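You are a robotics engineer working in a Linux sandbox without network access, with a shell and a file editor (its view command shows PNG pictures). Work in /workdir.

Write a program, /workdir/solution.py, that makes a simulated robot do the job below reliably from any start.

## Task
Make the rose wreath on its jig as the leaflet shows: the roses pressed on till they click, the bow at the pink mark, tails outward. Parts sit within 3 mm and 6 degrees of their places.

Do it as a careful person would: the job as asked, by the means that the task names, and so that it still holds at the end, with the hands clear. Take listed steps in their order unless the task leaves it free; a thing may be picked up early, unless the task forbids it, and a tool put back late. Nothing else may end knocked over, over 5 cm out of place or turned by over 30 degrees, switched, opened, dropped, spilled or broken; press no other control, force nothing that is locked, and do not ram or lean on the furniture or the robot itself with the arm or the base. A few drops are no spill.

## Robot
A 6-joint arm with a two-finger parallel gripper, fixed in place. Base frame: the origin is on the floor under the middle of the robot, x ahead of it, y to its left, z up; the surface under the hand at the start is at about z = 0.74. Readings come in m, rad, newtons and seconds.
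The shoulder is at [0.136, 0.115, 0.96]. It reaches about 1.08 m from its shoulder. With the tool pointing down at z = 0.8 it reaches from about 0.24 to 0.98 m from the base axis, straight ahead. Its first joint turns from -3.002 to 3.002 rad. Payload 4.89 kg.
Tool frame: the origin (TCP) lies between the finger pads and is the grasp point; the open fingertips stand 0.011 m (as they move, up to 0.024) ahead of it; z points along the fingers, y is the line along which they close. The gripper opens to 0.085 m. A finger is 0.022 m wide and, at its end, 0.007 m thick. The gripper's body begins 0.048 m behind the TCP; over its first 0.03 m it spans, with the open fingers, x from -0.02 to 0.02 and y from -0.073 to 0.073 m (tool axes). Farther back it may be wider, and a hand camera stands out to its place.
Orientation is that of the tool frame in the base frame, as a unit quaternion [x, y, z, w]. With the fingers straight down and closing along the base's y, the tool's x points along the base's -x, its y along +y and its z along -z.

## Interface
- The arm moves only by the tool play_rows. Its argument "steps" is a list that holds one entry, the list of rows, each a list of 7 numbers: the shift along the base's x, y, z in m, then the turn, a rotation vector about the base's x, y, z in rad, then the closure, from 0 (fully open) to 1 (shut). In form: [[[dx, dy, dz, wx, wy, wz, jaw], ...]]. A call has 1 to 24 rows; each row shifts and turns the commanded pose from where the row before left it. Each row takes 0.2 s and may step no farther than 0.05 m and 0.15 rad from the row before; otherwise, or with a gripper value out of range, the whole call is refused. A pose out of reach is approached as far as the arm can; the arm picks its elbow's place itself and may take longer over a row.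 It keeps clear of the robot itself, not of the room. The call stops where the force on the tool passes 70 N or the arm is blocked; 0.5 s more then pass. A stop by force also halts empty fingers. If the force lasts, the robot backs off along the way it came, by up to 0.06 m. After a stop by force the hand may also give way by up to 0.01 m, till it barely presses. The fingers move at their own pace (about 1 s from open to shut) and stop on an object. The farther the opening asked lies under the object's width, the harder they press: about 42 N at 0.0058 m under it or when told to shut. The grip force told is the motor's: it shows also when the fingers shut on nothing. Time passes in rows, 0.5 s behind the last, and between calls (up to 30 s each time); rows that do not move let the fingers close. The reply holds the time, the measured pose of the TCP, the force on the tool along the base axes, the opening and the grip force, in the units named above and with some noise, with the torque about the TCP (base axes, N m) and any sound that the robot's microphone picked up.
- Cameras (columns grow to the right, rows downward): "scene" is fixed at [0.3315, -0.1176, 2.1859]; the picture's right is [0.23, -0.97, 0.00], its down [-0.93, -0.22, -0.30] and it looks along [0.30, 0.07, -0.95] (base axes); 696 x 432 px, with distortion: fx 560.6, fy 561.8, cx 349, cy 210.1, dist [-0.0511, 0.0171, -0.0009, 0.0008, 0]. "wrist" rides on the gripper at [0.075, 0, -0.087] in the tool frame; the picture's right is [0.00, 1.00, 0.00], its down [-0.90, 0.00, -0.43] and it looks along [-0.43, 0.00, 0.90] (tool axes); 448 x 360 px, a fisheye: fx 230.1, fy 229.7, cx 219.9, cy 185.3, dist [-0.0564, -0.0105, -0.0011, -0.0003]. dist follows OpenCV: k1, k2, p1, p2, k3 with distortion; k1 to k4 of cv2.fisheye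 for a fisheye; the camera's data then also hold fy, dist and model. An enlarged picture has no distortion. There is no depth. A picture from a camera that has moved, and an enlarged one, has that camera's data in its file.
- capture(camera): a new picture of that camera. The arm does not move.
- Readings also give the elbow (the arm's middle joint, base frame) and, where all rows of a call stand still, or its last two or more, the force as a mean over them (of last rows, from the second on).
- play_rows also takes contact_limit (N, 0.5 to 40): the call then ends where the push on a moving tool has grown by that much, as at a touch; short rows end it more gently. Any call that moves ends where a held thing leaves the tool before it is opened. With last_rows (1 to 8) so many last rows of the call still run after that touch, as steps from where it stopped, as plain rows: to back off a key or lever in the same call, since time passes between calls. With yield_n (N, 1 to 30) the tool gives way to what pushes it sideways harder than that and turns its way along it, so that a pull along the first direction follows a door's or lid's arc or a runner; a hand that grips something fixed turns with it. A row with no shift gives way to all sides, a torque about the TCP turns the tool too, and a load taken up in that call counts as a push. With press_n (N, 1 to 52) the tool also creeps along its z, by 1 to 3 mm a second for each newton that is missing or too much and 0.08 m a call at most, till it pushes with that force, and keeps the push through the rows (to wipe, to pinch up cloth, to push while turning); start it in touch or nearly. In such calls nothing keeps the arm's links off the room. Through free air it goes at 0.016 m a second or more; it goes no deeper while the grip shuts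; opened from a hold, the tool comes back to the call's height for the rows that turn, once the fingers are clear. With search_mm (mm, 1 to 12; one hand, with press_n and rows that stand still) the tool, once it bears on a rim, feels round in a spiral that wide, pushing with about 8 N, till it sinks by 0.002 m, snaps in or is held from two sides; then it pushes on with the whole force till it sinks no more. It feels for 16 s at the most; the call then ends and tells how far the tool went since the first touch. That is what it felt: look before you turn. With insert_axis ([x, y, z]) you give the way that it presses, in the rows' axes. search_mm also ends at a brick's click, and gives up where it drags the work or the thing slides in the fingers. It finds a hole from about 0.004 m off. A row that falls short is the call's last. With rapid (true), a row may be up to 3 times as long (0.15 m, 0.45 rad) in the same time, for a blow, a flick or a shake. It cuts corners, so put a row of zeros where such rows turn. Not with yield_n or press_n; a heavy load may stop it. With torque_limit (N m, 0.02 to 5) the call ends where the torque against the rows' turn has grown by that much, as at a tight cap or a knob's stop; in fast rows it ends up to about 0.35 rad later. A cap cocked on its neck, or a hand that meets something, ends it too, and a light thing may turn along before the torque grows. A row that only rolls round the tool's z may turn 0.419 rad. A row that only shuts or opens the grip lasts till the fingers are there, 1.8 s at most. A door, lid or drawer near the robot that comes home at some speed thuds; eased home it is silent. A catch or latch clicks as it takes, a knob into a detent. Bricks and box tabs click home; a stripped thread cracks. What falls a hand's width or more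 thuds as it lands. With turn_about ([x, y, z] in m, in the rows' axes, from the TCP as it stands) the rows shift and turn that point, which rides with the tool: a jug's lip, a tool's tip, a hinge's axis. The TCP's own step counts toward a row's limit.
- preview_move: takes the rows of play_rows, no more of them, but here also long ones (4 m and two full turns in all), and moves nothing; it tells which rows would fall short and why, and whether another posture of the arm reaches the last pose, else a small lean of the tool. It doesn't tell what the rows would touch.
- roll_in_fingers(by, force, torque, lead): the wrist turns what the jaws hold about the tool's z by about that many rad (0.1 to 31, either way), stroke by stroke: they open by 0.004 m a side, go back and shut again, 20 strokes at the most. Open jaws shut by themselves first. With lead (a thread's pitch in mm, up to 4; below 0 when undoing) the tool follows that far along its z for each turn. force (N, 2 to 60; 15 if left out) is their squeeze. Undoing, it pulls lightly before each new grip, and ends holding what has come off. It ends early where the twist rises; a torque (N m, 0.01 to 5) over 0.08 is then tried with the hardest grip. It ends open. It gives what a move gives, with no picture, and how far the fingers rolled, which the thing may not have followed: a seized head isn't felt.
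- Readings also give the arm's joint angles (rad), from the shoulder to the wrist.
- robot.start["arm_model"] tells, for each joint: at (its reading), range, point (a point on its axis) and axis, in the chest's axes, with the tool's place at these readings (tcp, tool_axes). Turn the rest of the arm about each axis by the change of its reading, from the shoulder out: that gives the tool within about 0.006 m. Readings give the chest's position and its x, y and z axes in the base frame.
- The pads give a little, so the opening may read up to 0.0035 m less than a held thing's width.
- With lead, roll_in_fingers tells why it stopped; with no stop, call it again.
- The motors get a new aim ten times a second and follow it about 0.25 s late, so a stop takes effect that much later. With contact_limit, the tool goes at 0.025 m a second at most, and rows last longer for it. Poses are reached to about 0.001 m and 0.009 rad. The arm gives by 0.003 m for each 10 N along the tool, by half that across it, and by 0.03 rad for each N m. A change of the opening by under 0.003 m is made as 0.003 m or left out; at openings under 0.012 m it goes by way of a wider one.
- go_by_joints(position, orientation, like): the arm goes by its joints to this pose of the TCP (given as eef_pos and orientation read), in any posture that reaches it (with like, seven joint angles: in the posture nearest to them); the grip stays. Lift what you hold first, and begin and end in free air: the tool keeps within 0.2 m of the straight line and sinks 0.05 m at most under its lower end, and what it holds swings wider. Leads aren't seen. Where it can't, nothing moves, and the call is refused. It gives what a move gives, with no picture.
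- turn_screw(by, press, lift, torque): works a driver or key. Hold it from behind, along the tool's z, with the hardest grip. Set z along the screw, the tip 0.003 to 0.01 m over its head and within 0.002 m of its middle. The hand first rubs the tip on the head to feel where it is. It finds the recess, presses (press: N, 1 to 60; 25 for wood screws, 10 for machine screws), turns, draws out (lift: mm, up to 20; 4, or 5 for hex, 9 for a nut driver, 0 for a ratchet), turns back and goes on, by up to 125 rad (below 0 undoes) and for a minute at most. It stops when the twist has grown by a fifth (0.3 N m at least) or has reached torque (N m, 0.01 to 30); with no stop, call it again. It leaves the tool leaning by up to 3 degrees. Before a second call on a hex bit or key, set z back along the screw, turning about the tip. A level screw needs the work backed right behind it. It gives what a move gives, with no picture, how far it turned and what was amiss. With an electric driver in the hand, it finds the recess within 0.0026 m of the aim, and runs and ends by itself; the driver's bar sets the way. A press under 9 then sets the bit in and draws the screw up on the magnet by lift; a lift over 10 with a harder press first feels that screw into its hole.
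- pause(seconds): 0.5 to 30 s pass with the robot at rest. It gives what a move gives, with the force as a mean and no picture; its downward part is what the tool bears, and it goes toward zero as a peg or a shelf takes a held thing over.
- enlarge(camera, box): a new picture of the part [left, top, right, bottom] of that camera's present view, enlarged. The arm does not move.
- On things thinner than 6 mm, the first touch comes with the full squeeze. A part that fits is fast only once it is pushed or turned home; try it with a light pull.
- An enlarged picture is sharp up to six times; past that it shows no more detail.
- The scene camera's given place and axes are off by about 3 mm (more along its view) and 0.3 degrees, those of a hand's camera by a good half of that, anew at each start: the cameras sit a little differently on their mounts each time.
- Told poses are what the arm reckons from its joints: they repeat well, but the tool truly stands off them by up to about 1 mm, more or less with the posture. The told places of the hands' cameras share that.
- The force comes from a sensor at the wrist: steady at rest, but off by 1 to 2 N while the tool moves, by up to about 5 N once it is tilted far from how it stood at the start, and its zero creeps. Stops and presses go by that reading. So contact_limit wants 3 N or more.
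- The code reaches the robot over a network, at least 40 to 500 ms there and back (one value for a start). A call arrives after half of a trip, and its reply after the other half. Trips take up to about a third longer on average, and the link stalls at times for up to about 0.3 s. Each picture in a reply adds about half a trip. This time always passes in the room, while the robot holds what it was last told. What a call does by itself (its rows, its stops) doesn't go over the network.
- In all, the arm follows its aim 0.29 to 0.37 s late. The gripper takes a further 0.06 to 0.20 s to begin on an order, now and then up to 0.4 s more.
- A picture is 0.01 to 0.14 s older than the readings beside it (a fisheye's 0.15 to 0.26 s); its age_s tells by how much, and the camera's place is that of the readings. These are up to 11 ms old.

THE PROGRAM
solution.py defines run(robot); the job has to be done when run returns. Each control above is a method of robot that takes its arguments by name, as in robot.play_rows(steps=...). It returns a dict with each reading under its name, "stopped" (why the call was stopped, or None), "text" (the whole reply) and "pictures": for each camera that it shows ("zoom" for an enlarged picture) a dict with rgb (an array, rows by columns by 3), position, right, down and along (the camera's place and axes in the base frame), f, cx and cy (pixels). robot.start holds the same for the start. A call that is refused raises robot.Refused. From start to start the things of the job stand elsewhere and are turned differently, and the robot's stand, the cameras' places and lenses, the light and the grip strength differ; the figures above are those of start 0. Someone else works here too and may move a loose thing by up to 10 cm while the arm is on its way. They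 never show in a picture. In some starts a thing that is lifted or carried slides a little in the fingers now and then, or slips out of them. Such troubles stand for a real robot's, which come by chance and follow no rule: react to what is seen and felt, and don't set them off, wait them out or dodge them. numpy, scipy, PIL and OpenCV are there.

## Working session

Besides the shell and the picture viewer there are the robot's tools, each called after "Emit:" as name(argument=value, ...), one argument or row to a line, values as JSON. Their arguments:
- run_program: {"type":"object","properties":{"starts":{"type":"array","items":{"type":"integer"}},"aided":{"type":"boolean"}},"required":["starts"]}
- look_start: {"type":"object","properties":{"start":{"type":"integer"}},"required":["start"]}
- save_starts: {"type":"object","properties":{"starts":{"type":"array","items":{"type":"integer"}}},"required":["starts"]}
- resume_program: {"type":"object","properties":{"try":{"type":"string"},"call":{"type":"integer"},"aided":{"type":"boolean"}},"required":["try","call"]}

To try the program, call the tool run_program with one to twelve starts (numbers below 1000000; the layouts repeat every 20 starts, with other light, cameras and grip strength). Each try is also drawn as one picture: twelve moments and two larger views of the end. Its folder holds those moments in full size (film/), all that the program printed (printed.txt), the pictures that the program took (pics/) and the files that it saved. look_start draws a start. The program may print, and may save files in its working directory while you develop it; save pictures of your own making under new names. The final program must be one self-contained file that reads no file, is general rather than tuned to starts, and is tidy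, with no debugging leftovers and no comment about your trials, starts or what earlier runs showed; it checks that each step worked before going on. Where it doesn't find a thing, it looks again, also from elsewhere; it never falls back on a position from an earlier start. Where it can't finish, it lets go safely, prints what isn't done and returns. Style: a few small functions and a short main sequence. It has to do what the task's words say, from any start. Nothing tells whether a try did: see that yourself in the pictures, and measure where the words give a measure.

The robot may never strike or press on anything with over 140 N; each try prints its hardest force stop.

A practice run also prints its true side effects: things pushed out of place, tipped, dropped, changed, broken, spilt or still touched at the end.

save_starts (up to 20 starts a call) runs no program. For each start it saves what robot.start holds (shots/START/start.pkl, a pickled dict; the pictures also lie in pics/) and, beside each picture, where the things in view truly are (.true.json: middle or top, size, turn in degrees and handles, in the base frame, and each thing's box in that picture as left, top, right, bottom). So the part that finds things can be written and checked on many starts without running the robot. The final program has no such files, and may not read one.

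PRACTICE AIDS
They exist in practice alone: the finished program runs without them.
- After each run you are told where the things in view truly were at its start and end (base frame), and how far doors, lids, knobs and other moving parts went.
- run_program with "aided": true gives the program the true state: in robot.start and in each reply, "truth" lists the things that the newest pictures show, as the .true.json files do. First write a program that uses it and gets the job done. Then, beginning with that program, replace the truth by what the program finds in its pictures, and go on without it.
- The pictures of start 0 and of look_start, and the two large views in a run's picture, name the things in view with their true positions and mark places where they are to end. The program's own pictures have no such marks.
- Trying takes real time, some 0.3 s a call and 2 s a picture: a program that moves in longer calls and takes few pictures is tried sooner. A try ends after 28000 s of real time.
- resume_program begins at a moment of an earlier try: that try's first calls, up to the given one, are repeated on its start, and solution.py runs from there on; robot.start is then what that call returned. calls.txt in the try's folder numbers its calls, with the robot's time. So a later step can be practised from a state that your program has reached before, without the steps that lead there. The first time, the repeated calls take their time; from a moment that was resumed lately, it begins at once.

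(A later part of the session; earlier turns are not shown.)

```bash
cd /workdir && cat src/50_table.py
```

```text
# ---------------------------------------------------------------- what lies on the table

def find_leaflet(picture):
    """The pose of the middle of the leaflet's lower edge."""
    card = [Lump(np.array([rise * LEAFLET_RISE + side * LEAFLET_HALF * Y for rise in (0, 0.6) for side in (-1, 1)]),
                 (0.5, -3, -1))]
    guesses = [shift(LEAFLET_FOOT) @ turn(Z, yaw) for yaw in np.linspace(-0.08, 0.08, 9)]
    pose = search([picture], card, guesses, (0.03, 0.08), 0.003)[0]
    return refine([picture], card, pose, (0.01, 0.01, 1e-4, 1e-4, 1e-4, 0.1), reaches=(0.004, 0.003, 0.002))


class Table:
    """A map of the table's top: for each colour, the cells where a thing of that colour was last seen."""

    STEP = 0.002
    SEEN_AT = {"green": 0.013, "red": 0.024, "brown": 0.024, "cream": 0.03}
    TOPS = {"green": 0.024, "red": 0.043, "brown": 0.029, "cream": 0.058}

    def __init__(self, leaflets):
        self.leaflets = leaflets
        self.cells = grid(shift(np.mean(TABLE_X), 0, TABLE), (np.ptp(TABLE_X) / 2, TABLE_Y[1]), self.STEP)
        self.layers = {colour: np.zeros(self.cells.shape[:2], np.uint8) for colour in self.TOPS}
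        self.built, self.heights, self.jig_pictures = [], np.zeros(self.cells.shape[:2]), []

    def sees(self, picture, points):
        """Which points a picture shows with the bare table behind them."""
        under = points + (points - picture.eye) * (points[..., 2:] - TABLE) / (picture.eye[2] - points[..., 2:])
        seen = picture.shows(points, 0.005) & (np.hypot(under[..., 0], under[..., 1]) > JIG_RADIUS + 0.008)
        seen &= (under[..., 0] > TABLE_X[0]) & (under[..., 0] < TABLE_X[1]) & (abs(under[..., 1]) < TABLE_Y[1] + 0.01)
        seen &= np.hypot(points[..., 0], points[..., 1]) > JIG_RADIUS + 0.004
        for share in (0, 0.05, 0.1, 0.2, 0.4):
            seen[seen] = leaflet_gap(under[seen] + share * (picture.eye - under[seen]), self.leaflets) > 0.003
        for kind, seat in self.built:
            cover = cv2.convexHull(np.int32(picture.project(apply(seat, kind.body))))
            free = cv2.fillConvexPoly(np.ones(picture.rgb.shape[:2], np.uint8), cover, 0)
            seen &= picture.sample(points, cv2.erode(free, np.ones((7, 7)))) > 0
        return seen

    def update(self, picture):
        for colour, height in self.SEEN_AT.items():
            points = self.cells + height * Z
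            seen = self.sees(picture, points)
            if seen.sum() < 500:
                continue
            tones = picture.sample(points, cv2.GaussianBlur(picture.tones, (0, 0), 0.8))
            _, red, yellow = np.moveaxis(tones - np.median(tones[seen], 0), -1, 0)
            if colour == "cream":
                level = np.uint8(np.clip(128 + 400 * red * (seen & (abs(red) < 0.2)), 0, 255))
                found = (red - (cv2.medianBlur(level, 51) - 128.0) / 400 < -0.045) & (red > -0.25) & (abs(points[..., 1]) < 0.51)
            else:
                found = {"green": red < -0.28, "red": red - yellow > 0.4, "brown": (red > 0.09) & (yellow > 0.13)}[colour]
            speck = 3 if colour in ("green", "red") else 5
            found = cv2.morphologyEx(np.uint8(found & seen), cv2.MORPH_OPEN, np.ones((speck, speck)))
            self.layers[colour][seen] = found[seen]

    def painted(self, shapes, margin, cells=None):
        """Which cells lie under any of the convex shapes, or within margin of one."""
        cells = self.cells if cells is None else cells
        mask = np.zeros(cells.shape[:2], np.uint8)
        for points in shapes:
            corners = np.int32(np.round((points - cells[0, 0])[:, 1::-1] / self.STEP))
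            cv2.fillConvexPoly(mask, cv2.convexHull(corners), 1)
        return cv2.dilate(mask, ring_kernel(0, margin, self.STEP)) > 0

    def patches(self, kind):
        """Poses on the table where the map shows a patch like this kind's, the likeliest first."""
        cells = grid(np.eye(4), 0.11, self.STEP)
        yaws = np.arange(60 if len(kind.patch) > 1 else 1) * np.pi / 30
        scores = []
        for yaw in yaws:
            inner, outer = (self.painted(apply(turn(Z, yaw), kind.patch), margin, cells) for margin in (0, 0.016))
            mould = cv2.GaussianBlur(np.float32((inner - 0.5 * (outer & ~inner)) / inner.sum()), (0, 0), 2)
            scores.append(cv2.filter2D(self.layers[kind.colour], cv2.CV_32F, mould, borderType=cv2.BORDER_CONSTANT))
        best, patches = np.max(scores, 0), []
        while best.max() > 0.25 and len(patches) < 6:
            i, j = np.unravel_index(best.argmax(), best.shape)
            patches.append(shift(self.cells[i, j]) @ turn(Z, yaws[np.argmax([score[i, j] for score in scores])]))
            best[self.painted(apply(patches[-1], kind.patch), 0.012)] = 0
        return patches

    def remove(self, kind, pose):
        for colour in (kind.colour, "cream"):
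            self.layers[colour][self.under(kind, pose, 0.009)] = 0

    def under(self, kind, pose, margin=0.0):
        return self.painted([apply(pose, points) for points in kind.shapes], margin)

    def build(self, kind, seat):
        """Notes a part as fitted."""
        self.built.append((kind, seat))
        for points in kind.shapes:
            points = apply(seat, points)
            self.heights = np.maximum(self.heights, self.painted([points], 0) * points[:, 2].max())

    def posts(self, near):
        """All that stands round a point, as upright cylinders (x, y, top, radius)."""
        tops = np.max([self.heights] + [self.layers[colour] * (TABLE + top) for colour, top in self.TOPS.items()], 0)
        posts = np.dstack([self.cells[..., :2], tops, np.full_like(tops, 0.003)])[::3, ::3].reshape(-1, 4)
        posts = posts[(posts[:, 2] > 0) & (np.linalg.norm(posts[:, :2] - near[:2], axis=1) < 0.22)]
        return np.vstack([posts, [0, 0, JIG_TOP, JIG_RADIUS]])


def survey(arm, table, sight=-Z):
    """Looks the whole table over."""
    stations = [(0.14, 0.34), (-0.24, 0.34), (-0.22, 0), (-0.24, -0.34), (0.14, -0.34)]
    for x, y in stations if arm.tool[1, 3] > 0 else stations[::-1]:
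        table.update(arm.view(np.array([x, y, TABLE]), 0.28, sight))


def look_round(arm, point, radius):
    """Pictures of a point from above and from two sides."""
    away = heading(point - arm.base[:3, 3])
    sights = [-Z] + [polar(np.sin(0.55), away + aside, -np.cos(0.55)) for aside in (-1, 1)]
    return [arm.view(point, radius, want=sight) for sight in sights]


def match(pictures, kind, patch):
    """The pose in which a part near a patch best fits the pictures, and how well it does."""
    guesses = []
    for rest in kind.rests + kind.perches:
        if len(kind.patch) > 1:
            yaws = np.linspace(-0.24, 0.24, 17)
        else:
            period = 2 * np.pi / (kind.alike if rest[2, 2] > 0.999 else 1)
            yaws = np.arange(0, period, 0.105)
        guesses += [patch @ turn(Z, yaw) @ rest for yaw in yaws]
    guesses = search(pictures[:1], kind.lumps, guesses, 0.3 * kind.size, 0.002)[:16]
    guesses = search(pictures, kind.lumps, guesses, 0.003)[:4]
    slack = (0.01, 0.01, 0.003, 0.05, 0.05, 0.1)
    return best_fit(pictures, kind.lumps, [refine(pictures, kind.lumps, pose, slack) for pose in guesses])


def match_tumbled(pictures, kind, centre, half, earlier=(None,) * 3):
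    """The best pose, in any attitude and at any height, of a part that lies round a point, and how well it fits."""
    region = np.vstack([grid(shift(*centre[:2], z), half, 0.005) for z in np.arange(TABLE + 0.005, 0.85, 0.005)])
    guesses = fill_masks(pictures, list(map(novelty, pictures, earlier)), kind.body, region)
    slack, reaches = (0.01, 0.01, 0.01, 0.3, 0.3, 0.3), (0.006, 0.005, 0.004, 0.003, 0.002, 0.0015, 0.001)
    poses = [refine(pictures, kind.lumps, pose, slack, reaches=reaches) for pose in guesses]
    return best_fit(pictures, kind.lumps, poses) if poses else (None, 0)


def look_at_jig(arm):
    return look_round(arm, 0.78 * Z, 0.17)


def find_on_jig(arm, table, kind):
    """The pose of a part that has come to lie on the jig since the last one was fitted, or None."""
    pose, fit = match_tumbled(look_at_jig(arm), kind, 0 * Z, 0.15, table.jig_pictures)
    if fit < 0.35:
        return None
    pictures = look_round(arm, apply(pose, kind.body.mean(0)), kind.size)
    pose = refine(pictures, kind.lumps, pose, (0.005, 0.005, 0.005, 0.2, 0.2, 0.2))
    return pose if agreement(pictures, kind.lumps, pose) > 0.45 else None


def locate(arm, table, kind, last_seen=None):
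    """Finds a loose part of this kind, first where one was last seen, and tells its pose."""
    if last_seen is not None and np.hypot(*last_seen[:2]) < 0.25:
        pose = find_on_jig(arm, table, kind)
        if pose is not None:
            return pose
    for sight in (unit(X - 3 * Z), unit(Y - 3 * Z), None):
        places = [patch[:3, 3] for patch in table.patches(kind)]
        for place in places if last_seen is None else [last_seen] + places:
            table.update(arm.view(np.r_[place[:2], TABLE], 0.17))
            nearby = [patch for patch in table.patches(kind) if np.linalg.norm(patch[:2, 3] - place[:2]) < 0.13]
            for patch in nearby[:2]:
                pictures = look_round(arm, apply(patch, 0.02 * Z), kind.size)
                pose, fit = match(pictures, kind, patch)
                if fit < 0.7:
                    tumbled = match_tumbled(pictures, kind, patch[:3, 3], 0.03)
                    pose, fit = tumbled if tumbled[1] > fit + 0.1 else (pose, fit)
                if fit > kind.sure:
                    table.remove(kind, pose)
                    return pose
        if sight is not None:
            survey(arm, table, sight)
    raise Trouble(f"no {kind.name} is in sight")
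```

```bash
cd /workdir && cat src/60_handle.py src/70_main.py
```

```text
# ---------------------------------------------------------------- choosing how to take a part

@dataclass
class Load:
    """A part in the fingers: its pose in the tool's frame, and the seat that it can be fitted in when held so."""
    kind: Kind
    hold: Hold
    pose: np.ndarray
    lean: int
    seat: np.ndarray = None


def pinch(kind, part, hold, lean, roll=0.0):
    """The tool's pose for a hold on a part, with the pads shifted so as to clear what lies under the hold."""
    tool = part @ hold.frame @ hand_pose([0, 0, 0], 0, np.radians(lean)) @ turn(X, roll)
    if hold.floor is None:
        over_ground = shift(0, 0, -0.002 - max(TABLE, apply(part, kind.body)[:, 2].min())) @ tool
    else:
        over_ground = shift(0, 0, -hold.floor) @ inverse(part) @ tool
    across, closing, along = np.abs(over_ground[2, :3]) + 1e-6
    room = max(over_ground[2, 3] - closing * (hold.opening / 2 + 0.007), 0.004)
    overlap = min(0.0012 * along ** 2 / across + room * across, 0.011)
    depth = min((room - overlap * across) / along, hold.depth)
    return tool @ shift(np.sign(over_ground[2, 0]) * (0.011 - overlap), 0, depth - fingertip(hold.width))


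def points_down(tool):
    return tool[2, 2] < -0.45 and abs(tool[2, 1]) < 0.55


def alike(tool, other):
    return np.linalg.norm((tool - other)[:3, 3]) < 0.012 and np.linalg.norm((tool - other)[:3, :3]) < 0.4


def raised(tool, height):
    """The tool moved upward in the plane of its pads."""
    return shift(height * unit(Z - tool[:3, 1] * tool[2, 1])) @ tool


def hover(arm, tool, opening=None):
    """A pose in free air over a pose of the tool, nearer the robot if need be; None if there is none."""
    inward = unit((arm.base - tool)[:3, 3] * (X + Y))
    for distance in (0, 0.03, 0.06, 0.1):
        pose = shift(distance * inward + max(arm.headroom + 0.008 - arm.lowest(tool), 0.035) * Z) @ tool
        if arm.gap(pose, opening) > 0.002:
            return pose
    return None


def strain(arm, tool, opening, posts):
    """How badly a pose suits the robot: leant, stretched or cramped. It is infinite where it can't be taken."""
    q = solve(arm.base, tool) if points_down(tool) else None
    if q is None:
        return np.inf
    room = min(arm.gap(pose, opening) for pose in (tool, raised(tool, 0.035)))
    if room < 0.002 or hover(arm, tool, opening) is None:
        return np.inf
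    crowding = max(0.006 - things_gap(arm.balls(tool, opening), posts), 0)
    return (0.3 * np.arccos(min(-tool[2, 2], 1)) + abs(tool[2, 1]) + 0.05 * abs(q[5]) + 2 * max(0.5 - q[2], 0)
            + 40 * max(0.015 - room, 0) + 70 * crowding)


def seating(arm, table, load, seat):
    """The cost of the handiest pose of the tool that holds a load in its seat, and that pose.

    An upright hand's camera should look out at the bare table; a leant one's hangs low and stays off the wreath.
    """
    posts = table.posts(seat[:3, 3])
    side = unit(seat[:3, 3] * (X + Y)) * (1 if any(load.hold.fitting) else -1)
    tools = [pose @ inverse(load.pose) for pose in load.kind.turns(seat)]
    costs = [strain(arm, tool, load.hold.opening, posts) + 0.2 * (1 - unit(tool[:2, 0]) @ side[:2]) for tool in tools]
    return min(costs), tools[np.argmin(costs)]


def lay_downs(load):
    """The handiest rest that a load can be laid in, by its rank, and the tool's poses for it about the origin."""
    for rank, rest in enumerate(load.kind.rests):
        tools = [pose @ inverse(load.pose) for pose in load.kind.turns(rest)]
        if any(map(points_down, tools)):
            return rank, min(filter(points_down, tools), key=lambda tool: abs(tool[2, 1]) + tool[2, 2])
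    return np.inf, None


def grasps(arm, table, kind, part, failed, roll):
    """For each hold and lean, the handiest way to take a part: its cost, the tool's pose and the load."""
    posts, poses = table.posts(part[:3, 3]), kind.turns(part)
    for hold in kind.holds:
        for lean in hold.leans:
            tools = [pinch(kind, pose, hold, lean, roll) for pose in poses]
            costs = [strain(arm, tool, hold.opening, posts) + sum(alike(tool, other) for other in failed) for tool in tools]
            cost, tool, pose = min(zip(costs, tools, poses), key=lambda option: option[0])
            if cost < np.inf:
                yield cost + 2 * abs(roll), tool, Load(kind, hold, inverse(tool) @ pose, lean)


def plan_grasp(arm, table, kind, part, seats, failed=()):
    """The best way to take a part, unlike the tool's failed poses: its cost, the tool's pose and the load.

    The load names its seat if it can go straight there; else it has to be laid down and taken anew.
    """
    options = [(np.inf, None, None)]
    seats = sorted(seats, key=lambda seat: np.linalg.norm((seat - part)[:3, 3]))
    for roll in (0, -0.3, 0.3):
        for cost, tool, load in grasps(arm, table, kind, part, failed, roll):
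            options.append((cost + 1.2 + lay_downs(load)[0], tool, load))
            if load.lean in load.hold.fitting and not roll:
                cost += seating(arm, table, load, seats[0])[0] + 0.1 * load.hold.fitting.index(load.lean)
                options.append((cost, tool, replace(load, seat=seats[0])))
        if not roll and min(option[0] for option in options) < 2:
            break
    return min(options, key=lambda option: option[0])


def free_spots(arm, table):
    """Places on the table in front of the jig, the roomiest and nearest first."""
    spots = grid(shift(-0.26, 0, TABLE), (0.09, 0.36), 0.03).reshape(-1, 3)
    rooms = [things_gap(np.array([[*spot, 0]]), table.posts(spot)) for spot in spots]
    return spots[np.argsort(0.05 * np.linalg.norm(spots - arm.tool[:3, 3], axis=1) - np.minimum(rooms, 0.13))]


# ---------------------------------------------------------------- handling a part

def see_load(arm):
    """Measures anew how the held part sits in the fingers; it may have slid in the plane of the pads."""
    load, tool, lumps = arm.load, arm.tool, arm.load.kind.lumps
    if arm.reading["opening"] < load.hold.width - 0.008:
        raise Trouble(f"the {load.kind.name} has slipped out")
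    part, pivot = tool @ load.pose, tool @ shift(0, 0, 0.015)
    pictures = [arm.look(apply(part, 0.015 * Z), 0.85 * load.kind.size)]
    kept = refine(pictures, lumps, part, (0.002, 0.001, 0.001, 0.02, 0.02, 0.04), tool)
    guesses = [pivot @ turn(Y, angle) @ inverse(pivot) @ part for angle in np.linspace(-0.4, 0.4, 17)]
    guesses = search(pictures, lumps, guesses, 0.012, plane=tool @ turn(X, np.pi / 2))[:4]
    slack = (0.004, 0.001, 0.004, 0.04, 0.1, 0.04)
    slid, fit = best_fit(pictures, lumps, [refine(pictures, lumps, pose, slack, tool) for pose in guesses + [kept]])
    if fit < 0.4:
        raise Trouble(f"the {load.kind.name} isn't held as planned")
    load.pose = inverse(tool) @ (slid if fit > agreement(pictures, lumps, kept) + 0.08 else kept)


def rise(arm):
    """Goes straight up, and on into free air."""
    arm.aim = arm.tool
    above = hover(arm, arm.aim)
    if above is not None and above[2, 3] > arm.aim[2, 3] + 0.035:
        arm.line(raised(arm.aim, 0.035), pace=0.007)
    if above is not None and above[2, 3] > arm.aim[2, 3]:
        arm.line(above, pace=0.02, rest=2)


def pick_up(arm, tool, load):
    """Takes a part, after a last look that it still lies there."""
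    kind, part = load.kind, tool @ load.pose
    arm.opening = load.hold.opening
    arm.travel(hover(arm, tool, arm.opening), rest=0)
    arm.line(raised(tool, 0.035), pace=0.02, rest=2)
    pictures = [arm.look(apply(part, 0.015 * Z), kind.size)]
    part = refine(pictures, kind.lumps, part, (0.002, 0.002, 0.0003, 0.01, 0.01, 0.03))
    if agreement(pictures, kind.lumps, part) < 0.4:
        raise Trouble(f"the {kind.name} has moved")
    tool = part @ inverse(load.pose)
    arm.settle(raised(tool, 0.033))
    arm.line(tool, pace=0.003, contact_limit=6)
    if arm.tool[2, 3] > tool[2, 3] + 0.005:
        raise Trouble(f"the fingers can't get round the {kind.name}")
    if abs(arm.grip(0) - load.hold.width) > 0.006:
        raise Trouble(f"the fingers have missed the {kind.name}")
    grip = apply(inverse(arm.tool) @ part, load.hold.frame[:3, 3]) * (X + Z)
    arm.load = replace(load, pose=shift(grip) @ turn(Y, np.pi + np.radians(load.lean)) @ inverse(load.hold.frame))
    rise(arm)
    see_load(arm)


def let_go(arm):
    arm.aim = arm.tool
    arm.load = None
    arm.grip(min(arm.reading["opening"] + 0.016, FULL_OPENING))
    rise(arm)
    arm.grip(FULL_OPENING)


def set_down(arm, table, seats):
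    """Lays the held part on a free spot, turned so that it is easy to take again. Tells where."""
    load, spot = arm.load, free_spots(arm, table)[0]
    posts, relative = table.posts(spot), lay_downs(load)[1]
    relative = shift(0, 0, 0.03) @ turn(Y, np.pi) if relative is None else relative
    tools = [shift(spot) @ turn(Z, k * np.pi / 4) @ relative for k in range(8)]
    tools = [shift(0, 0, max(TABLE - arm.lowest(tool), 0)) @ tool for tool in tools]
    costs = [strain(arm, tool, load.hold.opening, posts) for tool in tools]
    arm.load = None
    costs = [cost + min(plan_grasp(arm, table, load.kind, tool @ load.pose, seats)[0], 9) for cost, tool in zip(costs, tools)]
    arm.load, tool = load, tools[np.argmin(costs)]
    arm.travel(hover(arm, tool), rest=0)
    arm.line(shift(0, 0, 0.03) @ tool, pace=0.02)
    arm.line(shift(0, 0, -0.015) @ tool, pace=0.003, contact_limit=4)
    let_go(arm)
    return spot


def lower_into(arm, goal):
    """Lowers the held part into its seat, feeling for it if it meets the rim. Tells whether it went in."""
    load = arm.load
    above = shift(0, 0, load.kind.plunge + 0.004) @ goal
    arm.line(above, pace=0.01, rest=2)
    arm.settle(above, load.pose[:3, 3])
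    arm.line(shift(0, 0, -0.003) @ goal, pace=0.0012, contact_limit=6)
    if arm.tool[2, 3] > goal[2, 3] + 0.0035:
        arm.follow([], rest=4, press_n=12, search_mm=4, insert_axis=[0, 0, -1])
    return arm.tool[2, 3] < goal[2, 3] + 0.0035


def click_home(arm):
    """Presses the held rose down, harder each time, till it clicks."""
    for force in (25, 38, 50):
        if "snap" not in arm.heard:
            arm.follow([], rest=8, press_n=force, insert_axis=[0, 0, -1])
    if "snap" not in arm.heard:
        raise Trouble("the rose doesn't click")


def carry_beside(arm, goal):
    """Carries the held part round the front of the jig, till it hangs beside its seat as it is to sit."""
    start, end = heading(arm.tool[:3, 3]), heading(goal[:3, 3])
    end = np.copysign(max(abs(end), np.pi / 2), start if abs(np.sin(end)) < 0.3 else end)
    height = hover(arm, goal)[2, 3]
    if abs(end % (2 * np.pi) - start % (2 * np.pi)) > 2:
        arm.travel(hand_pose(polar(0.25, np.pi, 0.03 + height), heading(-arm.base[:3, 3])), rest=0)
    for radius in (0.2, 0.15, RING_RADIUS):
        beside = shift(polar(radius, end, height) - goal[:3, 3]) @ goal
        if arm.gap(beside) > 0.01:
            return arm.travel(beside)
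    raise Trouble("there is no room beside the jig")


def insert(arm, table):
    """Carries the held part over its seat, puts it in and lets go."""
    load = arm.load
    for attempt in range(3):
        cost, goal = seating(arm, table, load, load.seat)
        if cost == np.inf:
            break
        part = goal @ load.pose
        carry_beside(arm, goal)
        see_load(arm)
        goal = part @ inverse(load.pose)
        arm.travel(hover(arm, goal), rest=0)
        arm.heard = ""
        if lower_into(arm, goal):
            if load.kind is ROSE:
                click_home(arm)
            return let_go(arm)
        rise(arm)
    raise Trouble(f"the {load.kind.name} doesn't go into its place")


def check_seated(arm, table, kind, seat):
    """Looks from three sides whether a part sits in its place, and notes it as fitted."""
    pictures = look_at_jig(arm)
    pose = refine(pictures, kind.lumps, seat, (0.002, 0.002, 0.002, 0.02, 0.02, 0.05))
    miss = difference(seat, pose)
    if agreement(pictures, kind.lumps, pose) < 0.4 or np.linalg.norm(miss[:3]) > 0.003 or np.linalg.norm(miss[3:]) > 0.1:
        raise Trouble(f"the {kind.name} doesn't sit in its place")
    table.build(kind, seat)
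    table.jig_pictures, arm.headroom = pictures, max(arm.headroom, table.heights.max() + 0.01)


# ---------------------------------------------------------------- the job

def on_ring(degrees, height):
    return turn(Z, np.radians(degrees)) @ shift(RING_RADIUS, 0, JIG_TOP + height)


def leaflet_steps():
    """The leaflet's steps in their order: a kind of part and the seats that it fills."""
    dowels = (45, -45, 135, -135)
    return [(DOWELLED_ARC, [on_ring(angle, 0) for angle in (90, -90)]),
            (PLAIN_ARC, [on_ring(angle, 0) for angle in (0, 180)]),
            (COLLAR, [on_ring(angle, ARC_TOP) @ turn(Z, np.radians(-90 - angle)) for angle in dowels]),
            (ROSE, [on_ring(angle, ARC_TOP + COLLAR_TOP) for angle in dowels]),
            (BERRY, [on_ring(angle, ARC_TOP) for angle in (90, -90)]),
            (BOW, [on_ring(180, ARC_TOP)])]


def free_hand(arm, table, seats):
    """Lays down what the hand still holds and goes into free air. Tells where the part may be now."""
    try:
        if arm.load and arm.grip(0) > 0.01:
            rise(arm)
            return set_down(arm, table, seats)
    except Trouble:
        if arm.load:
            raise
    place = arm.tool[:3, 3]
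    let_go(arm)
    return place


def next_to_move(arm, table, kind, last_seen):
    """The kind and pose of a part of the wanted kind, or of a berry pick that lies on it."""
    part = locate(arm, table, kind, last_seen)
    covered = table.under(kind, part) & (table.layers["red"] > 0)
    if covered.sum() > 40:
        place = table.cells[covered].mean(0)
        pose, fit = match_tumbled(look_round(arm, place + 0.025 * Z, BERRY.size), BERRY, place, 0.03)
        if fit > BERRY.sure:
            table.update(arm.view(place, 0.17))
            table.remove(BERRY, pose)
            return BERRY, pose
    return kind, part


def fit_part(arm, table, kind, seats):
    """Fills one of the seats and takes it off their list."""
    last_seen, failed = None, []
    for attempt in range(10):
        moved, part = next_to_move(arm, table, kind, last_seen)
        try:
            cost, tool, load = plan_grasp(arm, table, moved, part, seats, failed)
            if cost == np.inf:
                raise Trouble(f"the {moved.name} is out of reach")
            failed.append(tool)
            pick_up(arm, tool, load)
            failed.pop()
            if moved is kind and load.seat is not None:
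                insert(arm, table)
                check_seated(arm, table, kind, load.seat)
                seats[:] = [seat for seat in seats if seat is not load.seat]
                return
            last_seen = set_down(arm, table, seats)
            if moved is not kind:
                table.update(arm.view(last_seen, 0.17))
                last_seen = part[:3, 3]
        except Trouble as trouble:
            print(f"Trying again: {trouble}.")
            last_seen = free_hand(arm, table, seats)
            if str(trouble).endswith("in its place"):
                last_seen = load.seat[:3, 3]
    raise Trouble(f"the {kind.name} can't be fitted")


def run(robot):
    arm, steps = Arm(robot), leaflet_steps()
    try:
        find_jig(arm)
        calibrate(arm)
        arm.leaflets = [find_leaflet(arm.view(np.array([0.22, 0, 0.8]), 0.33, unit(5 * X - 8 * Z)))]
        table = Table(arm.leaflets)
        table.jig_pictures = look_at_jig(arm)
        survey(arm, table)
        for kind, seats in steps:
            while seats:
                fit_part(arm, table, kind, seats)
        print("The wreath is made.")
    except (Trouble, robot.Refused) as trouble:
        print(f"Stopped: {trouble}. Not fitted: {', '.join(kind.name for kind, seats in steps for _ in seats)}.")
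```

```bash
cd /workdir && cat dev/dbg.py dev/drop.py dev/mk.sh dev/lg.sh dev/lib.py dev/ed.py; dev/mk.sh; wc -l solution.py
```

```text
# ======== development logging (not part of the final program)
import pickle, traceback, time as _time
np.set_printoptions(suppress=True, linewidth=220, precision=1)
_K = np.array([1000] * 3 + [57.3] * 3)
REC, _LOG, _S = {}, open('log.txt', 'w'), {'n': 0, 'arm': None, 'pic': None}
def log(*a):
    arm = _S['arm']
    print('%4d t%4.0f' % (_S['n'], arm.reading['t'] if arm else 0), *a, file=_LOG, flush=True)
def keep(k, pic, **kw):
    ok, buf = cv2.imencode('.png', pic.data['rgb'])
    REC.setdefault(k, []).append(dict(data=dict(pic.data, rgb=buf), pose=pic.pose, tool=pic.tool, opening=pic.opening, n=_S['n'], **kw))
def _ps(P): return '(%.1f %.1f %.1f) yaw %.0f tilt %.0f' % (*(P[:3, 3] * 1000), np.degrees(heading(P[:3, 0])), np.degrees(np.arccos(np.clip(P[2, 2], -1, 1))))
class _Robot:
    def __init__(s, r): s._r, s.start, s.Refused = r, r.start, r.Refused
    def __getattr__(s, name):
        def call(**kw):
            out = getattr(s._r, name)(**kw); _S['n'] += 1
            if 'truth' in out: _S['truth'] = out['truth']
            if name == 'play_rows':
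                opts = {k: v for k, v in kw.items() if k != 'steps'}
                extra = [l for l in out['text'].splitlines() if l.split(':')[0] not in ('t', 'eef_pos', 'orientation', 'wrist_force', 'mean force', 'moment', 'opening', 'finger_force', 'joint angles', 'elbow', 'chest position', 'chest axes', "joints allow a turn about the tool's z of", 'truth') and l.strip()]
                if opts or extra or out['stopped']:
                    log('   rows', opts, 'z %.1f F' % (out['eef_pos'][2] * 1000), np.array(out['wrist_force']), 'o %.1f' % (out['opening'] * 1000), ' | '.join(extra)[:260])
            return out
        return call
def _wrap(name):
    def deco(f):
        g = globals()[name]
        globals()[name] = lambda *a, **k: f(g, *a, **k)
    return deco
_look = Arm.look
def _look2(self, point, radius):
    _S['pic'] = p = _look(self, point, radius); _S['arm'] = self
    p.id = len(REC.get('all', []))
    keep('all', p, point=point, radius=radius, truth=_S.get('truth'))
    return p
Arm.look = _look2
@_wrap('match')
def _(g, pictures, kind, patch):
    P, fit = g(pictures, kind, patch); log('match', kind.name, _ps(P), 'fit %.2f' % fit)
    REC.setdefault('fits', []).append(dict(what='match', kind=kind.name, n=_S['n'], P=P, fit=fit, patch=patch, pics=list(range(len(REC['all']) - len(pictures), len(REC['all'])))))
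    return P, fit
def _true(kind, near):
    T = [t for t in _S.get('truth') or [] if t['name'].split()[0] == kind.name.split()[0] and 'block' not in t['name']]
    T = [dict(t, c=apply(_S['arm'].to_jig, t['centre'])) for t in T]
    return min(T, key=lambda t: np.linalg.norm(t['c'] - near)) if T else None
@_wrap('match_tumbled')
def _(g, pictures, kind, centre, half, *earlier):
    P, fit = g(pictures, kind, centre, half, *earlier); t = _true(kind, centre)
    log('tumbled', 'JIG' if earlier else '', kind.name, P is not None and _ps(P), 'fit %.2f' % fit, t and ('true', t['c'] * 1000, 'tilt', t['tilt']))
    REC.setdefault('fits', []).append(dict(what='jig' if earlier else 'tumbled', kind=kind.name, n=_S['n'], P=P, fit=fit, centre=centre, half=half, true=t, pics=[p.id for p in pictures], earlier=[p.id for p in earlier[0]] if earlier else None))
    return P, fit
@_wrap('survey')
def _(g, arm, table, *a):
    g(arm, table, *a); log('survey'); REC.setdefault('maps', []).append({k: np.packbits(v) for k, v in table.layers.items()})
    REC.update(to_jig=arm.to_jig, mount=arm.mount, leaflets=arm.leaflets, base=arm.base)
@_wrap('pick_up')
def _(g, arm, tool, load):
    log('pick', load.kind.name, 'direct' if load.seat is not None else 'STAGE', 'w%.0f l%d' % (load.hold.width * 1000, load.lean), 'lean %.0f' % np.degrees(np.arccos(min(-tool[2, 2], 1))), 'q', np.degrees(solve(arm.base, tool)).round())
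    return g(arm, tool, load)
@_wrap('plan_grasp')
def _(g, *a):
    out = g(*a)
    if _S['arm'].reading['opening'] > 0.08: log('plan cost %.2f' % out[0])
    return out
@_wrap('see_load')
def _(g, arm):
    before, count = arm.load.pose.copy(), len(REC['all'])
    try: g(arm)
    finally:
        if len(REC['all']) > count:
            L = arm.load; fit = agreement([_S['pic']], L.kind.lumps, arm.tool @ L.pose)
            log('  load o %.1f fit %.2f -> %.2f' % (arm.reading['opening'] * 1000, agreement([_S['pic']], L.kind.lumps, arm.tool @ before), fit), difference(before, L.pose) * _K)
            for t in _S.get('truth') or []:
                c = apply(inverse(arm.tool) @ arm.to_jig, t['centre'])
                if np.linalg.norm(c) < 0.06: log('     true in hand', c * 1000, 'yaw', t['yaw'], 'tilt', t['tilt'], 'tool yaw %.0f' % np.degrees(heading((inverse(arm.to_jig) @ arm.tool)[:3, 1])))
            REC.setdefault('fits', []).append(dict(what='load', kind=L.kind.name, n=_S['n'], P=arm.tool @ L.pose, before=arm.tool @ before, fit=fit, pics=[count]))
@_wrap('lower_into')
def _(g, arm, goal):
    ok = g(arm, goal); log('  lowered', ok, difference(goal, arm.tool) * _K); return ok
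@_wrap('check_seated')
def _(g, arm, table, kind, seat):
    try: g(arm, table, kind, seat)
    finally:
        ids = list(range(len(REC['all']) - 3, len(REC['all'])))
        pics = [Picture(dict(d['data'], rgb=cv2.imdecode(d['data']['rgb'], 1)), d['pose'], d['tool'], d['opening']) for d in (REC['all'][i] for i in ids)]
        P = refine(pics, kind.lumps, seat, (0.002, 0.002, 0.002, 0.02, 0.02, 0.05)); fit = agreement(pics, kind.lumps, P)
        log('SEATED', kind.name, 'fit %.2f' % fit, difference(seat, P) * _K)
        REC.setdefault('fits', []).append(dict(what='seat', kind=kind.name, n=_S['n'], P=P, fit=fit, pics=ids))
_print = print
def print(*a, **k):
    if 'file' not in k: log('PRINT', *a)
    _print(*a, **k)
_run = run
def run(robot):
    t0 = _time.process_time()
    try: _run(_Robot(robot))
    except Exception: log(traceback.format_exc()); _print(traceback.format_exc()[-400:])
    finally:
        log('cpu %.0f' % (_time.process_time() - t0)); pickle.dump(REC, open('REC.pkl', 'wb'))


# ======== development harness: lets parts fall on purpose, to practise finding them again
_rng = np.random.default_rng(5)
@_wrap('insert')
def _(g, arm, table):
    key = len(table.built); kind = arm.load.kind
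    seed = int(abs(arm.robot.start['joint angles'][0]) * 1000) + key; rng = np.random.default_rng(seed)
    done = _S.setdefault('dropped', {}); done[key] = done.get(key, 0) + 1
    if done[key] > 1 or kind.name not in DROP_KINDS: return g(arm, table)
    goal = seating(arm, table, arm.load, arm.load.seat)[1]
    carry_beside(arm, goal); above = hover(arm, goal)
    if rng.random() < ON_JIG: end = shift(*rng.normal(size=2) * 0.025, 0) @ above
    else:
        spot = free_spots(arm, table)[0]; end = shift(*(spot - above[:3, 3])[:2], 0) @ above
    d = polar(1, rng.uniform(0, 6.3)) * rng.uniform(0.01, 0.04)
    arm.travel(shift(-3 * d) @ end); arm.load = None
    rot = arm.to_jig[:3, :3].T; rows = [[*map(float, rot @ d), 0, 0, 0, 1.0 if k < 1 else 0.0] for k in range(4)]
    arm.reading = arm.robot.play_rows(steps=[rows]); arm.aim = arm.tool; arm.opening = FULL_OPENING
    log('DROPPED', kind.name, end[:3, 3] * 1000)
    raise Trouble('dropped on purpose')
DROP_KINDS = ['dowelled arc', 'plain arc', 'leaf collar', 'rose', 'berry pick', 'bow']; ON_JIG = 0.6
#!/bin/sh
cd /workdir
if [ "$1" = final ]; then cat src/[1-9]*.py > solution.py; else cat src/[1-9]*.py dev/dbg.py "$@" > solution.py; fi
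python -m py_compile solution.py && wc -l solution.py
#!/bin/sh
# lg.sh run [from-pattern]
sed -e 's/stopped in row [0-9]*: the force on the tool changed.*/TOUCH/' -e "s/rows {'contact_limit': \([0-9]*\)}/cl\1/" -e "s/, 'insert_axis': \[0, 0, -1\]//" /workdir/runs/$1/log.txt | awk -v p="${2:-.}" '$0~p{f=1} f' | cut -c1-${W:-150}
import glob,pickle,sys,json
sys.path.insert(0,'/workdir/dev')
from mont import mont
for _f in sorted(glob.glob('/workdir/src/[1-8]*.py')): exec(compile(open(_f).read(),_f,'exec'))
np.set_printoptions(suppress=True,linewidth=200,precision=4)
def recs(run):
    R=pickle.load(open(glob.glob(f'/workdir/runs/{run}/REC.pkl')[0],'rb'))
    for k,v in R.items():
        if isinstance(v,list) and v and isinstance(v[0],dict) and 'data' in v[0]:
            out=[]
            for d in v:
                p=Picture(dict(d['data'],rgb=cv2.imdecode(d['data']['rgb'],1)),d['pose']); p.tool=d['tool']; p.info=d; out.append(p)
            R[k]=out
    return R
def bgr(p):
    a=p.rgb if hasattr(p,'rgb') else p
    if a.ndim==2: a=np.dstack([a]*3)
    return np.ascontiguousarray(np.clip(a,0,255).astype(np.uint8)[...,::-1])
def dots(im,uv,col=(0,255,255),r=1):
    for u in np.reshape(uv,(-1,2)): cv2.circle(im,(int(round(u[0]*16)),int(round(u[1]*16))),r*16,col,-1,cv2.LINE_AA,4)
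    return im

def calib(run):
    """recs with the mount calibration applied"""
    import os
    R=recs(run)
    m,j=fit_mount(R['mark']); J=inverse(j)
    for k,v in R.items():
        if isinstance(v,list) and v and isinstance(v[0],Picture):
            out=[]
            for p in v:
                q=Picture(p.data,J@p.pose@m); q.tool=J@p.tool; q.info=dict(p.info)
                if 'centre' in q.info: q.info['centre']=apply(J,q.info['centre'])
                out.append(q)
            R[k]=out
    R['to_jig']=J@R['to_jig']; R['mount']=m
    for t in R['truth']: t['c']=apply(R['to_jig'],t['centre']); t['a']=np.radians(t['yaw'])+heading(R['to_jig'][:3,0])
    return R
S7=(2,4,5,6,9,10,15,17,18,19)
def load7():
    D=pickle.load(open('/tmp/D7.pkl','rb'))
    for R in D.values():
        for k,v in R.items():
            if isinstance(v,list) and isinstance(v[0],dict) and 'pose' in v[0]:
                out=[]
                for d in v:
                    p=Picture(d['data'],d['pose']); p.tool=d['tool']; p.info=d['info']; p.opening=FULL_OPENING; out.append(p)
                R[k]=out
    return D
def draw(p,lumps,pose,gain=None,col=(0,255,255)):
    a=p.rgb*(gain or min(3,130/np.median(p.rgb[...,0])))
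    im=bgr(a); pl=outline(p,lumps,pose)[0]
    for u in p.project(pl):
        x,y=int(round(u[0])),int(round(u[1]))
        if 0<=x<im.shape[1] and 0<=y<im.shape[0]: im[y,x]=col; im[y,max(x-1,0)]=col
    return im

KINDS={k.name:k for k in (DOWELLED_ARC,PLAIN_ARC,COLLAR,ROSE,BERRY,BOW)}
def rec(run):
    """REC.pkl of dev/dbg.py"""
    R=pickle.load(open(f'/workdir/runs/{run}/REC.pkl','rb'))
    class Lazy(list):
        def __getitem__(s,i):
            d=list.__getitem__(s,i); p=Picture(dict(d['data'],rgb=cv2.imdecode(d['data']['rgb'],1)),d['pose'],d['tool'],d['opening']); p.info=d; return p
    R['pics']=Lazy(R['all']); return R
def label(im,text):
    cv2.putText(im,text,(3,14),cv2.FONT_HERSHEY_SIMPLEX,0.45,(255,255,0),1); return im
def showfits(R,sel,out='/tmp/a.png',cols=4,scale=1.0,k=0):
    ims=[]
    for f in R['fits']:
        if sel(f):
            p=R['pics'][f['pics'][k]]; L=KINDS[f['kind']].lumps; im=draw(p,L,f['P'])
            if 'before' in f: dots(im,p.project(outline(p,L,f['before'],0.003)[0]),(255,0,255),0)
            ims.append(label(im,'%d %s %.2f'%(f['n'],f['what'],f['fit'])))
    if out: mont(ims,out,cols,scale)
    return ims
import glob
def sub(tag, old, new, count=1):
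    path=glob.glob(f'/workdir/src/{tag}*.py')[0] if tag[0].isdigit() else tag
    s=open(path).read()
    assert old in s, (path, old)
    open(path,'w').write(s.replace(old,new,count))
def setdef(tag, name, new):
    """replace a top-level def/class"""
    import re
    path=glob.glob(f'/workdir/src/{tag}*.py')[0]; s=open(path).read()
    m=re.search(r'^(def|class) '+name+r'\b.*?(?=\n\n\n\S|\n?\Z)', s, re.S|re.M); assert m, name
    open(path,'w').write(s[:m.start()]+new.strip('\n')+s[m.end():])
1463 solution.py
1463 solution.py
```

Emit:
run_program(
  starts=[5,6,14],
  aided=true,
)

```text
start 5: the program ran to its end; ended at 1350 s after 710 calls; force stops 0; side effects: none; picture: runs/011_start5/film.png
truly, at the start (base frame, m): dowelled boxwood arc middle [0.453, 0.125, 0.763], turned 77.0 degrees; plain boxwood arc middle [0.728, 0.175, 0.751], turned -15.0 degrees; dowelled boxwood arc middle [0.539, -0.105, 0.763], turned -162.0 degrees; plain boxwood arc middle [0.725, -0.372, 0.751], turned 10.0 degrees; leaf collar middle [0.848, 0.076, 0.746], turned -79.0 degrees; leaf collar middle [0.965, 0.211, 0.746], turned 35.0 degrees; leaf collar middle [0.844, -0.269, 0.746], turned 69.0 degrees; leaf collar middle [0.998, -0.415, 0.746], turned 107.0 degrees; berry pick middle [0.954, 0.307, 0.756], turned -71.0 degrees; berry pick middle [0.723, 0.412, 0.756], turned -110.0 degrees; bow pick middle [0.916, -0.552, 0.773], turned -126.0 degrees; rose head middle [0.603, 0.22, 0.761], turned -10.0 degrees; rose head middle [0.67, 0.339, 0.761], turned -177.0 degrees; rose head middle [0.575, -0.379, 0.761], turned -77.0 degrees; rose head middle [0.772, -0.547, 0.761], turned -161.0 degrees
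truly, at the end (base frame, m): dowelled boxwood arc middle [0.76, -0.026, 0.775], turned 90.0 degrees; plain boxwood arc middle [0.833, -0.1, 0.763], turned 0.0 degrees; dowelled boxwood arc middle [0.759, -0.174, 0.775], turned -90.0 degrees; plain boxwood arc middle [0.686, -0.1, 0.763], turned 179.0 degrees; leaf collar middle [0.826, -0.04, 0.78], turned -18.0 degrees; leaf collar middle [0.695, -0.034, 0.78], turned 126.0 degrees; leaf collar middle [0.824, -0.159, 0.78], turned 53.0 degrees; leaf collar middle [0.7, -0.159, 0.78], turned 54.0 degrees; berry pick middle [0.76, -0.012, 0.784], turned -16.0 degrees; berry pick middle [0.759, -0.189, 0.784], turned -132.0 degrees; bow pick middle [0.652, -0.1, 0.779], turned -90.0 degrees; rose head middle [0.822, -0.038, 0.807], turned 13.0 degrees; rose head middle [0.697, -0.038, 0.807], turned -78.0 degrees; rose head middle [0.697, -0.163, 0.807], turned -154.0 degrees; rose head middle [0.822, -0.163, 0.807], turned -146.0 degrees; leaflet middle [1.017, -0.095, 0.873], turned -88.0 degrees
Trying again: the leaf collar has moved.
The wreath is made.

start 6: the program ran to its end; ended at 1512 s after 776 calls; force stops 0; side effects: none; picture: runs/011_start6/film.png
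truly, at the start (base frame, m): dowelled boxwood arc middle [0.585, 0.157, 0.763], turned 48.0 degrees; plain boxwood arc middle [0.789, 0.319, 0.751], turned 5.0 degrees; dowelled boxwood arc middle [0.654, -0.23, 0.763], turned -10.0 degrees; plain boxwood arc middle [0.799, -0.219, 0.751], turned 3.0 degrees; leaf collar middle [0.903, 0.251, 0.746], turned -104.0 degrees; leaf collar middle [0.9, 0.37, 0.746], turned -92.0 degrees; leaf collar middle [0.906, -0.159, 0.746], turned -1.0 degrees; leaf collar middle [0.92, -0.284, 0.746], turned -8.0 degrees; berry pick middle [0.967, 0.495, 0.756], turned 80.0 degrees; berry pick middle [0.614, 0.481, 0.756], turned 72.0 degrees; bow pick middle [1.042, -0.293, 0.753], turned 36.0 degrees; rose head middle [0.584, 0.4, 0.761], turned -149.0 degrees; rose head middle [0.732, 0.518, 0.761], turned 22.0 degrees; rose head middle [0.635, -0.043, 0.761], turned -42.0 degrees; rose head middle [0.693, -0.405, 0.761], turned -179.0 degrees
truly, at the end (base frame, m): dowelled boxwood arc middle [0.809, 0.124, 0.775], turned 91.0 degrees; plain boxwood arc middle [0.736, 0.048, 0.763], turned -180.0 degrees; dowelled boxwood arc middle [0.81, -0.024, 0.775], turned -90.0 degrees; plain boxwood arc middle [0.883, 0.05, 0.763], turned 0.0 degrees; leaf collar middle [0.872, 0.109, 0.78], turned -90.0 degrees; leaf collar middle [0.749, 0.115, 0.78], turned 55.0 degrees; leaf collar middle [0.876, -0.013, 0.78], turned -19.0 degrees; leaf collar middle [0.747, -0.017, 0.78], turned -90.0 degrees; berry pick middle [0.809, -0.039, 0.784], turned 144.0 degrees; berry pick middle [0.809, 0.138, 0.784], turned -15.0 degrees; bow pick middle [0.702, 0.048, 0.779], turned -89.0 degrees; rose head middle [0.747, 0.112, 0.807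], turned -55.0 degrees; rose head middle [0.872, 0.113, 0.807], turned -6.0 degrees; rose head middle [0.747, -0.013, 0.807], turned -147.0 degrees; rose head middle [0.872, -0.012, 0.807], turned -171.0 degrees; leaflet middle [1.08, 0.068, 0.873], turned -91.0 degrees
Trying again: the rose has slipped out.
Trying again: the fingers can't get round the rose.
Trying again: the bow has moved.
Trying again: the bow has slipped out.
The wreath is made.

start 14: the program ran to its end; ended at 856 s after 408 calls; force stops 0; side effects: wr rose0 is still touched; picture: runs/011_start14/film.png
truly, at the start (base frame, m): dowelled boxwood arc middle [0.58, -0.107, 0.763], turned 14.0 degrees; plain boxwood arc middle [0.596, -0.381, 0.751], turned -95.0 degrees; dowelled boxwood arc middle [0.177, -0.627, 0.763], turned -139.0 degrees; plain boxwood arc middle [0.251, -0.526, 0.751], turned 35.0 degrees; leaf collar middle [0.625, -0.58, 0.746], turned -140.0 degrees; leaf collar middle [0.72, -0.474, 0.748], turned 143.0 degrees; leaf collar middle [0.383, -0.785, 0.746], turned -117.0 degrees; leaf collar middle [0.319, -0.931, 0.746], turned 75.0 degrees; berry pick middle [0.801, -0.515, 0.756], turned -72.0 degrees; berry pick middle [0.742, -0.48, 0.761], turned 121.0 degrees; bow pick middle [0.217, -0.83, 0.773], turned -138.0 degrees; rose head middle [0.339, -0.452, 0.761], turned 24.0 degrees; rose head middle [0.704, -0.28, 0.761], turned -142.0 degrees; rose head middle [0.07, -0.718, 0.761], turned 138.0 degrees; rose head middle [0.048, -0.83, 0.761], turned 123.0 degrees; bow block middle [0.23, -0.845, 0.754], turned -138.0 degrees
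truly, at the end (base frame, m): dowelled boxwood arc middle [0.518, -0.555, 0.775], turned 45.0 degrees; plain boxwood arc middle [0.415, -0.556, 0.763], turned 135.0 degrees; dowelled boxwood arc middle [0.415, -0.659, 0.775], turned -135.0 degrees; plain boxwood arc middle [0.518, -0.659, 0.763], turned -45.0 degrees; leaf collar middle [0.556, -0.611, 0.78], turned -62.0 degrees; leaf collar middle [0.463, -0.522, 0.78], turned -139.0 degrees; leaf collar middle [0.464, -0.698, 0.78], turned -135.0 degrees; leaf collar middle [0.383, -0.607, 0.78], turned 10.0 degrees; berry pick middle [0.801, -0.515, 0.756], turned -72.0 degrees; berry pick middle [0.406, -0.348, 0.752], turned -145.0 degrees; bow pick middle [0.217, -0.83, 0.773], turned -138.0 degrees; rose head middle [0.334, -0.332, 0.871], turned 91.0 degrees; rose head middle [0.704, -0.28, 0.761], turned -142.0 degrees; rose head middle [0.07, -0.718, 0.761], turned 138.0 degrees; rose head middle [0.048, -0.83, 0.761], turned 123.0 degrees
Trying again: the rose doesn't click.
Trying again: there is no clear way to a pose.
Stopped: there is no clear way to a pose. Not fitted: rose, rose, rose, rose, berry pick, berry pick, bow.
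```

```bash
cd /workdir && W=200 dev/lg.sh 011_start14 | tail -60
```

```text
 257 t 530   load o 20.9 fit 0.73 -> 1.00 [-0.3 -0.2  0.2 -0.2  0.1 -2.6]
 257 t 530      true in hand [-1.6 -3.7 24.4] yaw -114.0 tilt 0 tool yaw 28
 259 t 532   load o 20.9 fit 0.99 -> 0.99 [-0.1  0.3  0.1 -0.2  0.2 -0.1]
 259 t 532      true in hand [-1.6 -4.  24.6] yaw -135.0 tilt 1 tool yaw 6
 262 t 536    cl6 z 804.3 F [ 0.8 -1.8  3.6] o 20.9 
 263 t 542    cl6 z 804.3 F [ 0.1 -0.7  0.6] o 20.9 TOUCH
 263 t 544   lowered True [ 0.5 -0.2 -0.7  0.   0.1 -0.1]
 272 t 561 SEATED leaf collar fit 0.59 [ 0.2  0.7  0.1 -0.6 -0.3 -0. ]
 280 t 580 match leaf collar (94.0 135.3 740.1) yaw 49 tilt 0 fit 0.94
 280 t 580 plan cost 0.19
 280 t 580 pick leaf collar direct w21 l0 lean 0 q [-55.  56.  62. 118.  90.  31.]
 289 t 593    cl6 z 769.2 F [-0.7  1.2  3.5] o 38.5 
 293 t 603   load o 20.9 fit 0.94 -> 0.95 [-0.3 -0.2  0.3 -0.2  0.4 -0.3]
 293 t 603      true in hand [-2.3 -3.9 24.1] yaw -140.0 tilt 0 tool yaw 4
 295 t 607   load o 20.9 fit 0.86 -> 0.86 [-0.1  0.1  0.3  0.   0.2  0.1]
 295 t 607      true in hand [-1.2 -4.1 24.5] yaw -63.0 tilt 0 tool yaw 80
 303 t 617    cl6 z 804.1 F [-0.6 -0.4  1.4] o 20.9 
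 304 t 623    cl6 z 804.1 F [-0.7  0.6  5.9] o 20.9 
 304 t 624   lowered True [ 0.8  0.2 -0.8 -0.   0.3  0.1]
 313 t 643 SEATED leaf collar fit 0.62 [ 0.6  0.3 -0.5  0.   0.1  0.9]
 321 t 659 match leaf collar (89.5 273.1 741.6) yaw 45 tilt 9 fit 0.84
 327 t 673 tumbled  berry pick (78.3 267.6 761.1) yaw 130 tilt 122 fit 0.17 ('true', array([105.5, 283.7, 761. ]), 'tilt', 95)
 327 t 673 plan cost 0.46
 327 t 673 pick leaf collar direct w21 l0 lean 9 q [-43.  61.  50. 106.  97. -42.]
 332 t 681    cl6 z 770.4 F [-1.2  0.9  4.4] o 38.5 
 336 t 690   load o 20.9 fit 0.90 -> 0.92 [-0.6 -0.3  0.7 -0.1 -0.4 -0.5]
 336 t 690      true in hand [ 4.   1.5 24.7] yaw 144.0 tilt 7 tool yaw 90
 336 t 690      true in hand [-15.7  -0.7   7.7] yaw 106.0 tilt 93 tool yaw 90
 338 t 695   load o 20.9 fit 0.89 -> 0.88 [-0.1  0.2  0.1 -0.1 -0.   0.2]
 338 t 695      true in hand [ 4.   3.1 24.9] yaw -135.0 tilt 1 tool yaw 170
 338 t 695      true in hand [-16.5   1.6   7.9] yaw -173.0 tilt 85 tool yaw 170
 342 t 700    cl6 z 804.4 F [-0.5  0.6  3.5] o 20.9 
 343 t 706    cl6 z 804.4 F [ 0.2 -0.5  6.2] o 20.9 
 343 t 707   lowered True [ 0.5 -0.2 -0.5 -0.1 -0.1  0.1]
 352 t 728 SEATED leaf collar fit 0.62 [ 0.3  0.1  2.5 -2.1 -2.8  0.1]
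 360 t 743 match rose (-198.6 19.9 739.9) yaw 1 tilt 1 fit 0.91
 360 t 743 plan cost 0.15
 360 t 743 pick rose direct w49 l0 lean 1 q [-73.  26. 119. 147.  89.   1.]
 364 t 749    cl6 z 778.2 F [-0.7 -0.3  0.5] o 67.0 
 368 t 759   load o 49.3 fit 0.94 -> 0.94 [ 0.2 -0.1 -0.4  0.1  0.3  0.1]
 368 t 759      true in hand [ 0.7 -0.6 17.7] yaw 24.0 tilt 0 tool yaw 16
 370 t 765   load o 49.3 fit 0.98 -> 0.98 [ 0.2 -0.1 -0.   0.1 -0.   0.1]
 370 t 765      true in hand [ 1.3  0.2 17.7] yaw 173.0 tilt 1 tool yaw 165
 374 t 770    cl6 z 837.8 F [0.  0.2 0. ] o 49.3 TOUCH
 375 t 772    rows {'press_n': 12, 'search_mm': 4} z 826.8 F [-1.  -0.2  2.6] o 48.2 the tool went since the first touch: [-0.002, -0.0052, -0.0094] | stopped in row 4: it sank and bears again, or is 
 375 t 784   lowered True [ 3.2 -5.4  2.7  0.8 -1.1 -0.6]
 376 t 784    rows {'press_n': 25} z 817.5 F [-2.9  0.3 17.2] o 47.9 
 377 t 786    rows {'press_n': 38} z 801.4 F [-5.3  4.6 36.7] o 49.0 
 378 t 789    rows {'press_n': 50} z 801.1 F [-6.1  7.6 49.4] o 49.0 
 378 t 791 PRINT Trying again: the rose doesn't click.
 384 t 806    cl4 z 791.9 F [-0.8  0.5  0.9] o 47.9 TOUCH
 396 t 830 match rose (-286.8 101.6 782.1) yaw -138 tilt 180 fit 0.79
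 396 t 830 plan cost 2.53
 396 t 830 pick rose STAGE w49 l120 lean 60 q [-82.  41. 103.  86.  68.  13.]
 402 t 842    cl6 z 764.1 F [-0.3  0.   1.1] o 67.3 
 406 t 851   load o 49.7 fit 0.70 -> 0.72 [ 0.2  0.2 -0.8  0.   0.1  0.4]
 406 t 851      true in hand [ 3.8 -1.1 13.2] yaw 91.0 tilt 180 tool yaw -18
 406 t 851 PRINT Trying again: there is no clear way to a pose.
 408 t 856 PRINT Stopped: there is no clear way to a pose. Not fitted: rose, rose, rose, rose, berry pick, berry pick, bow.
 408 t 856 cpu 36
```

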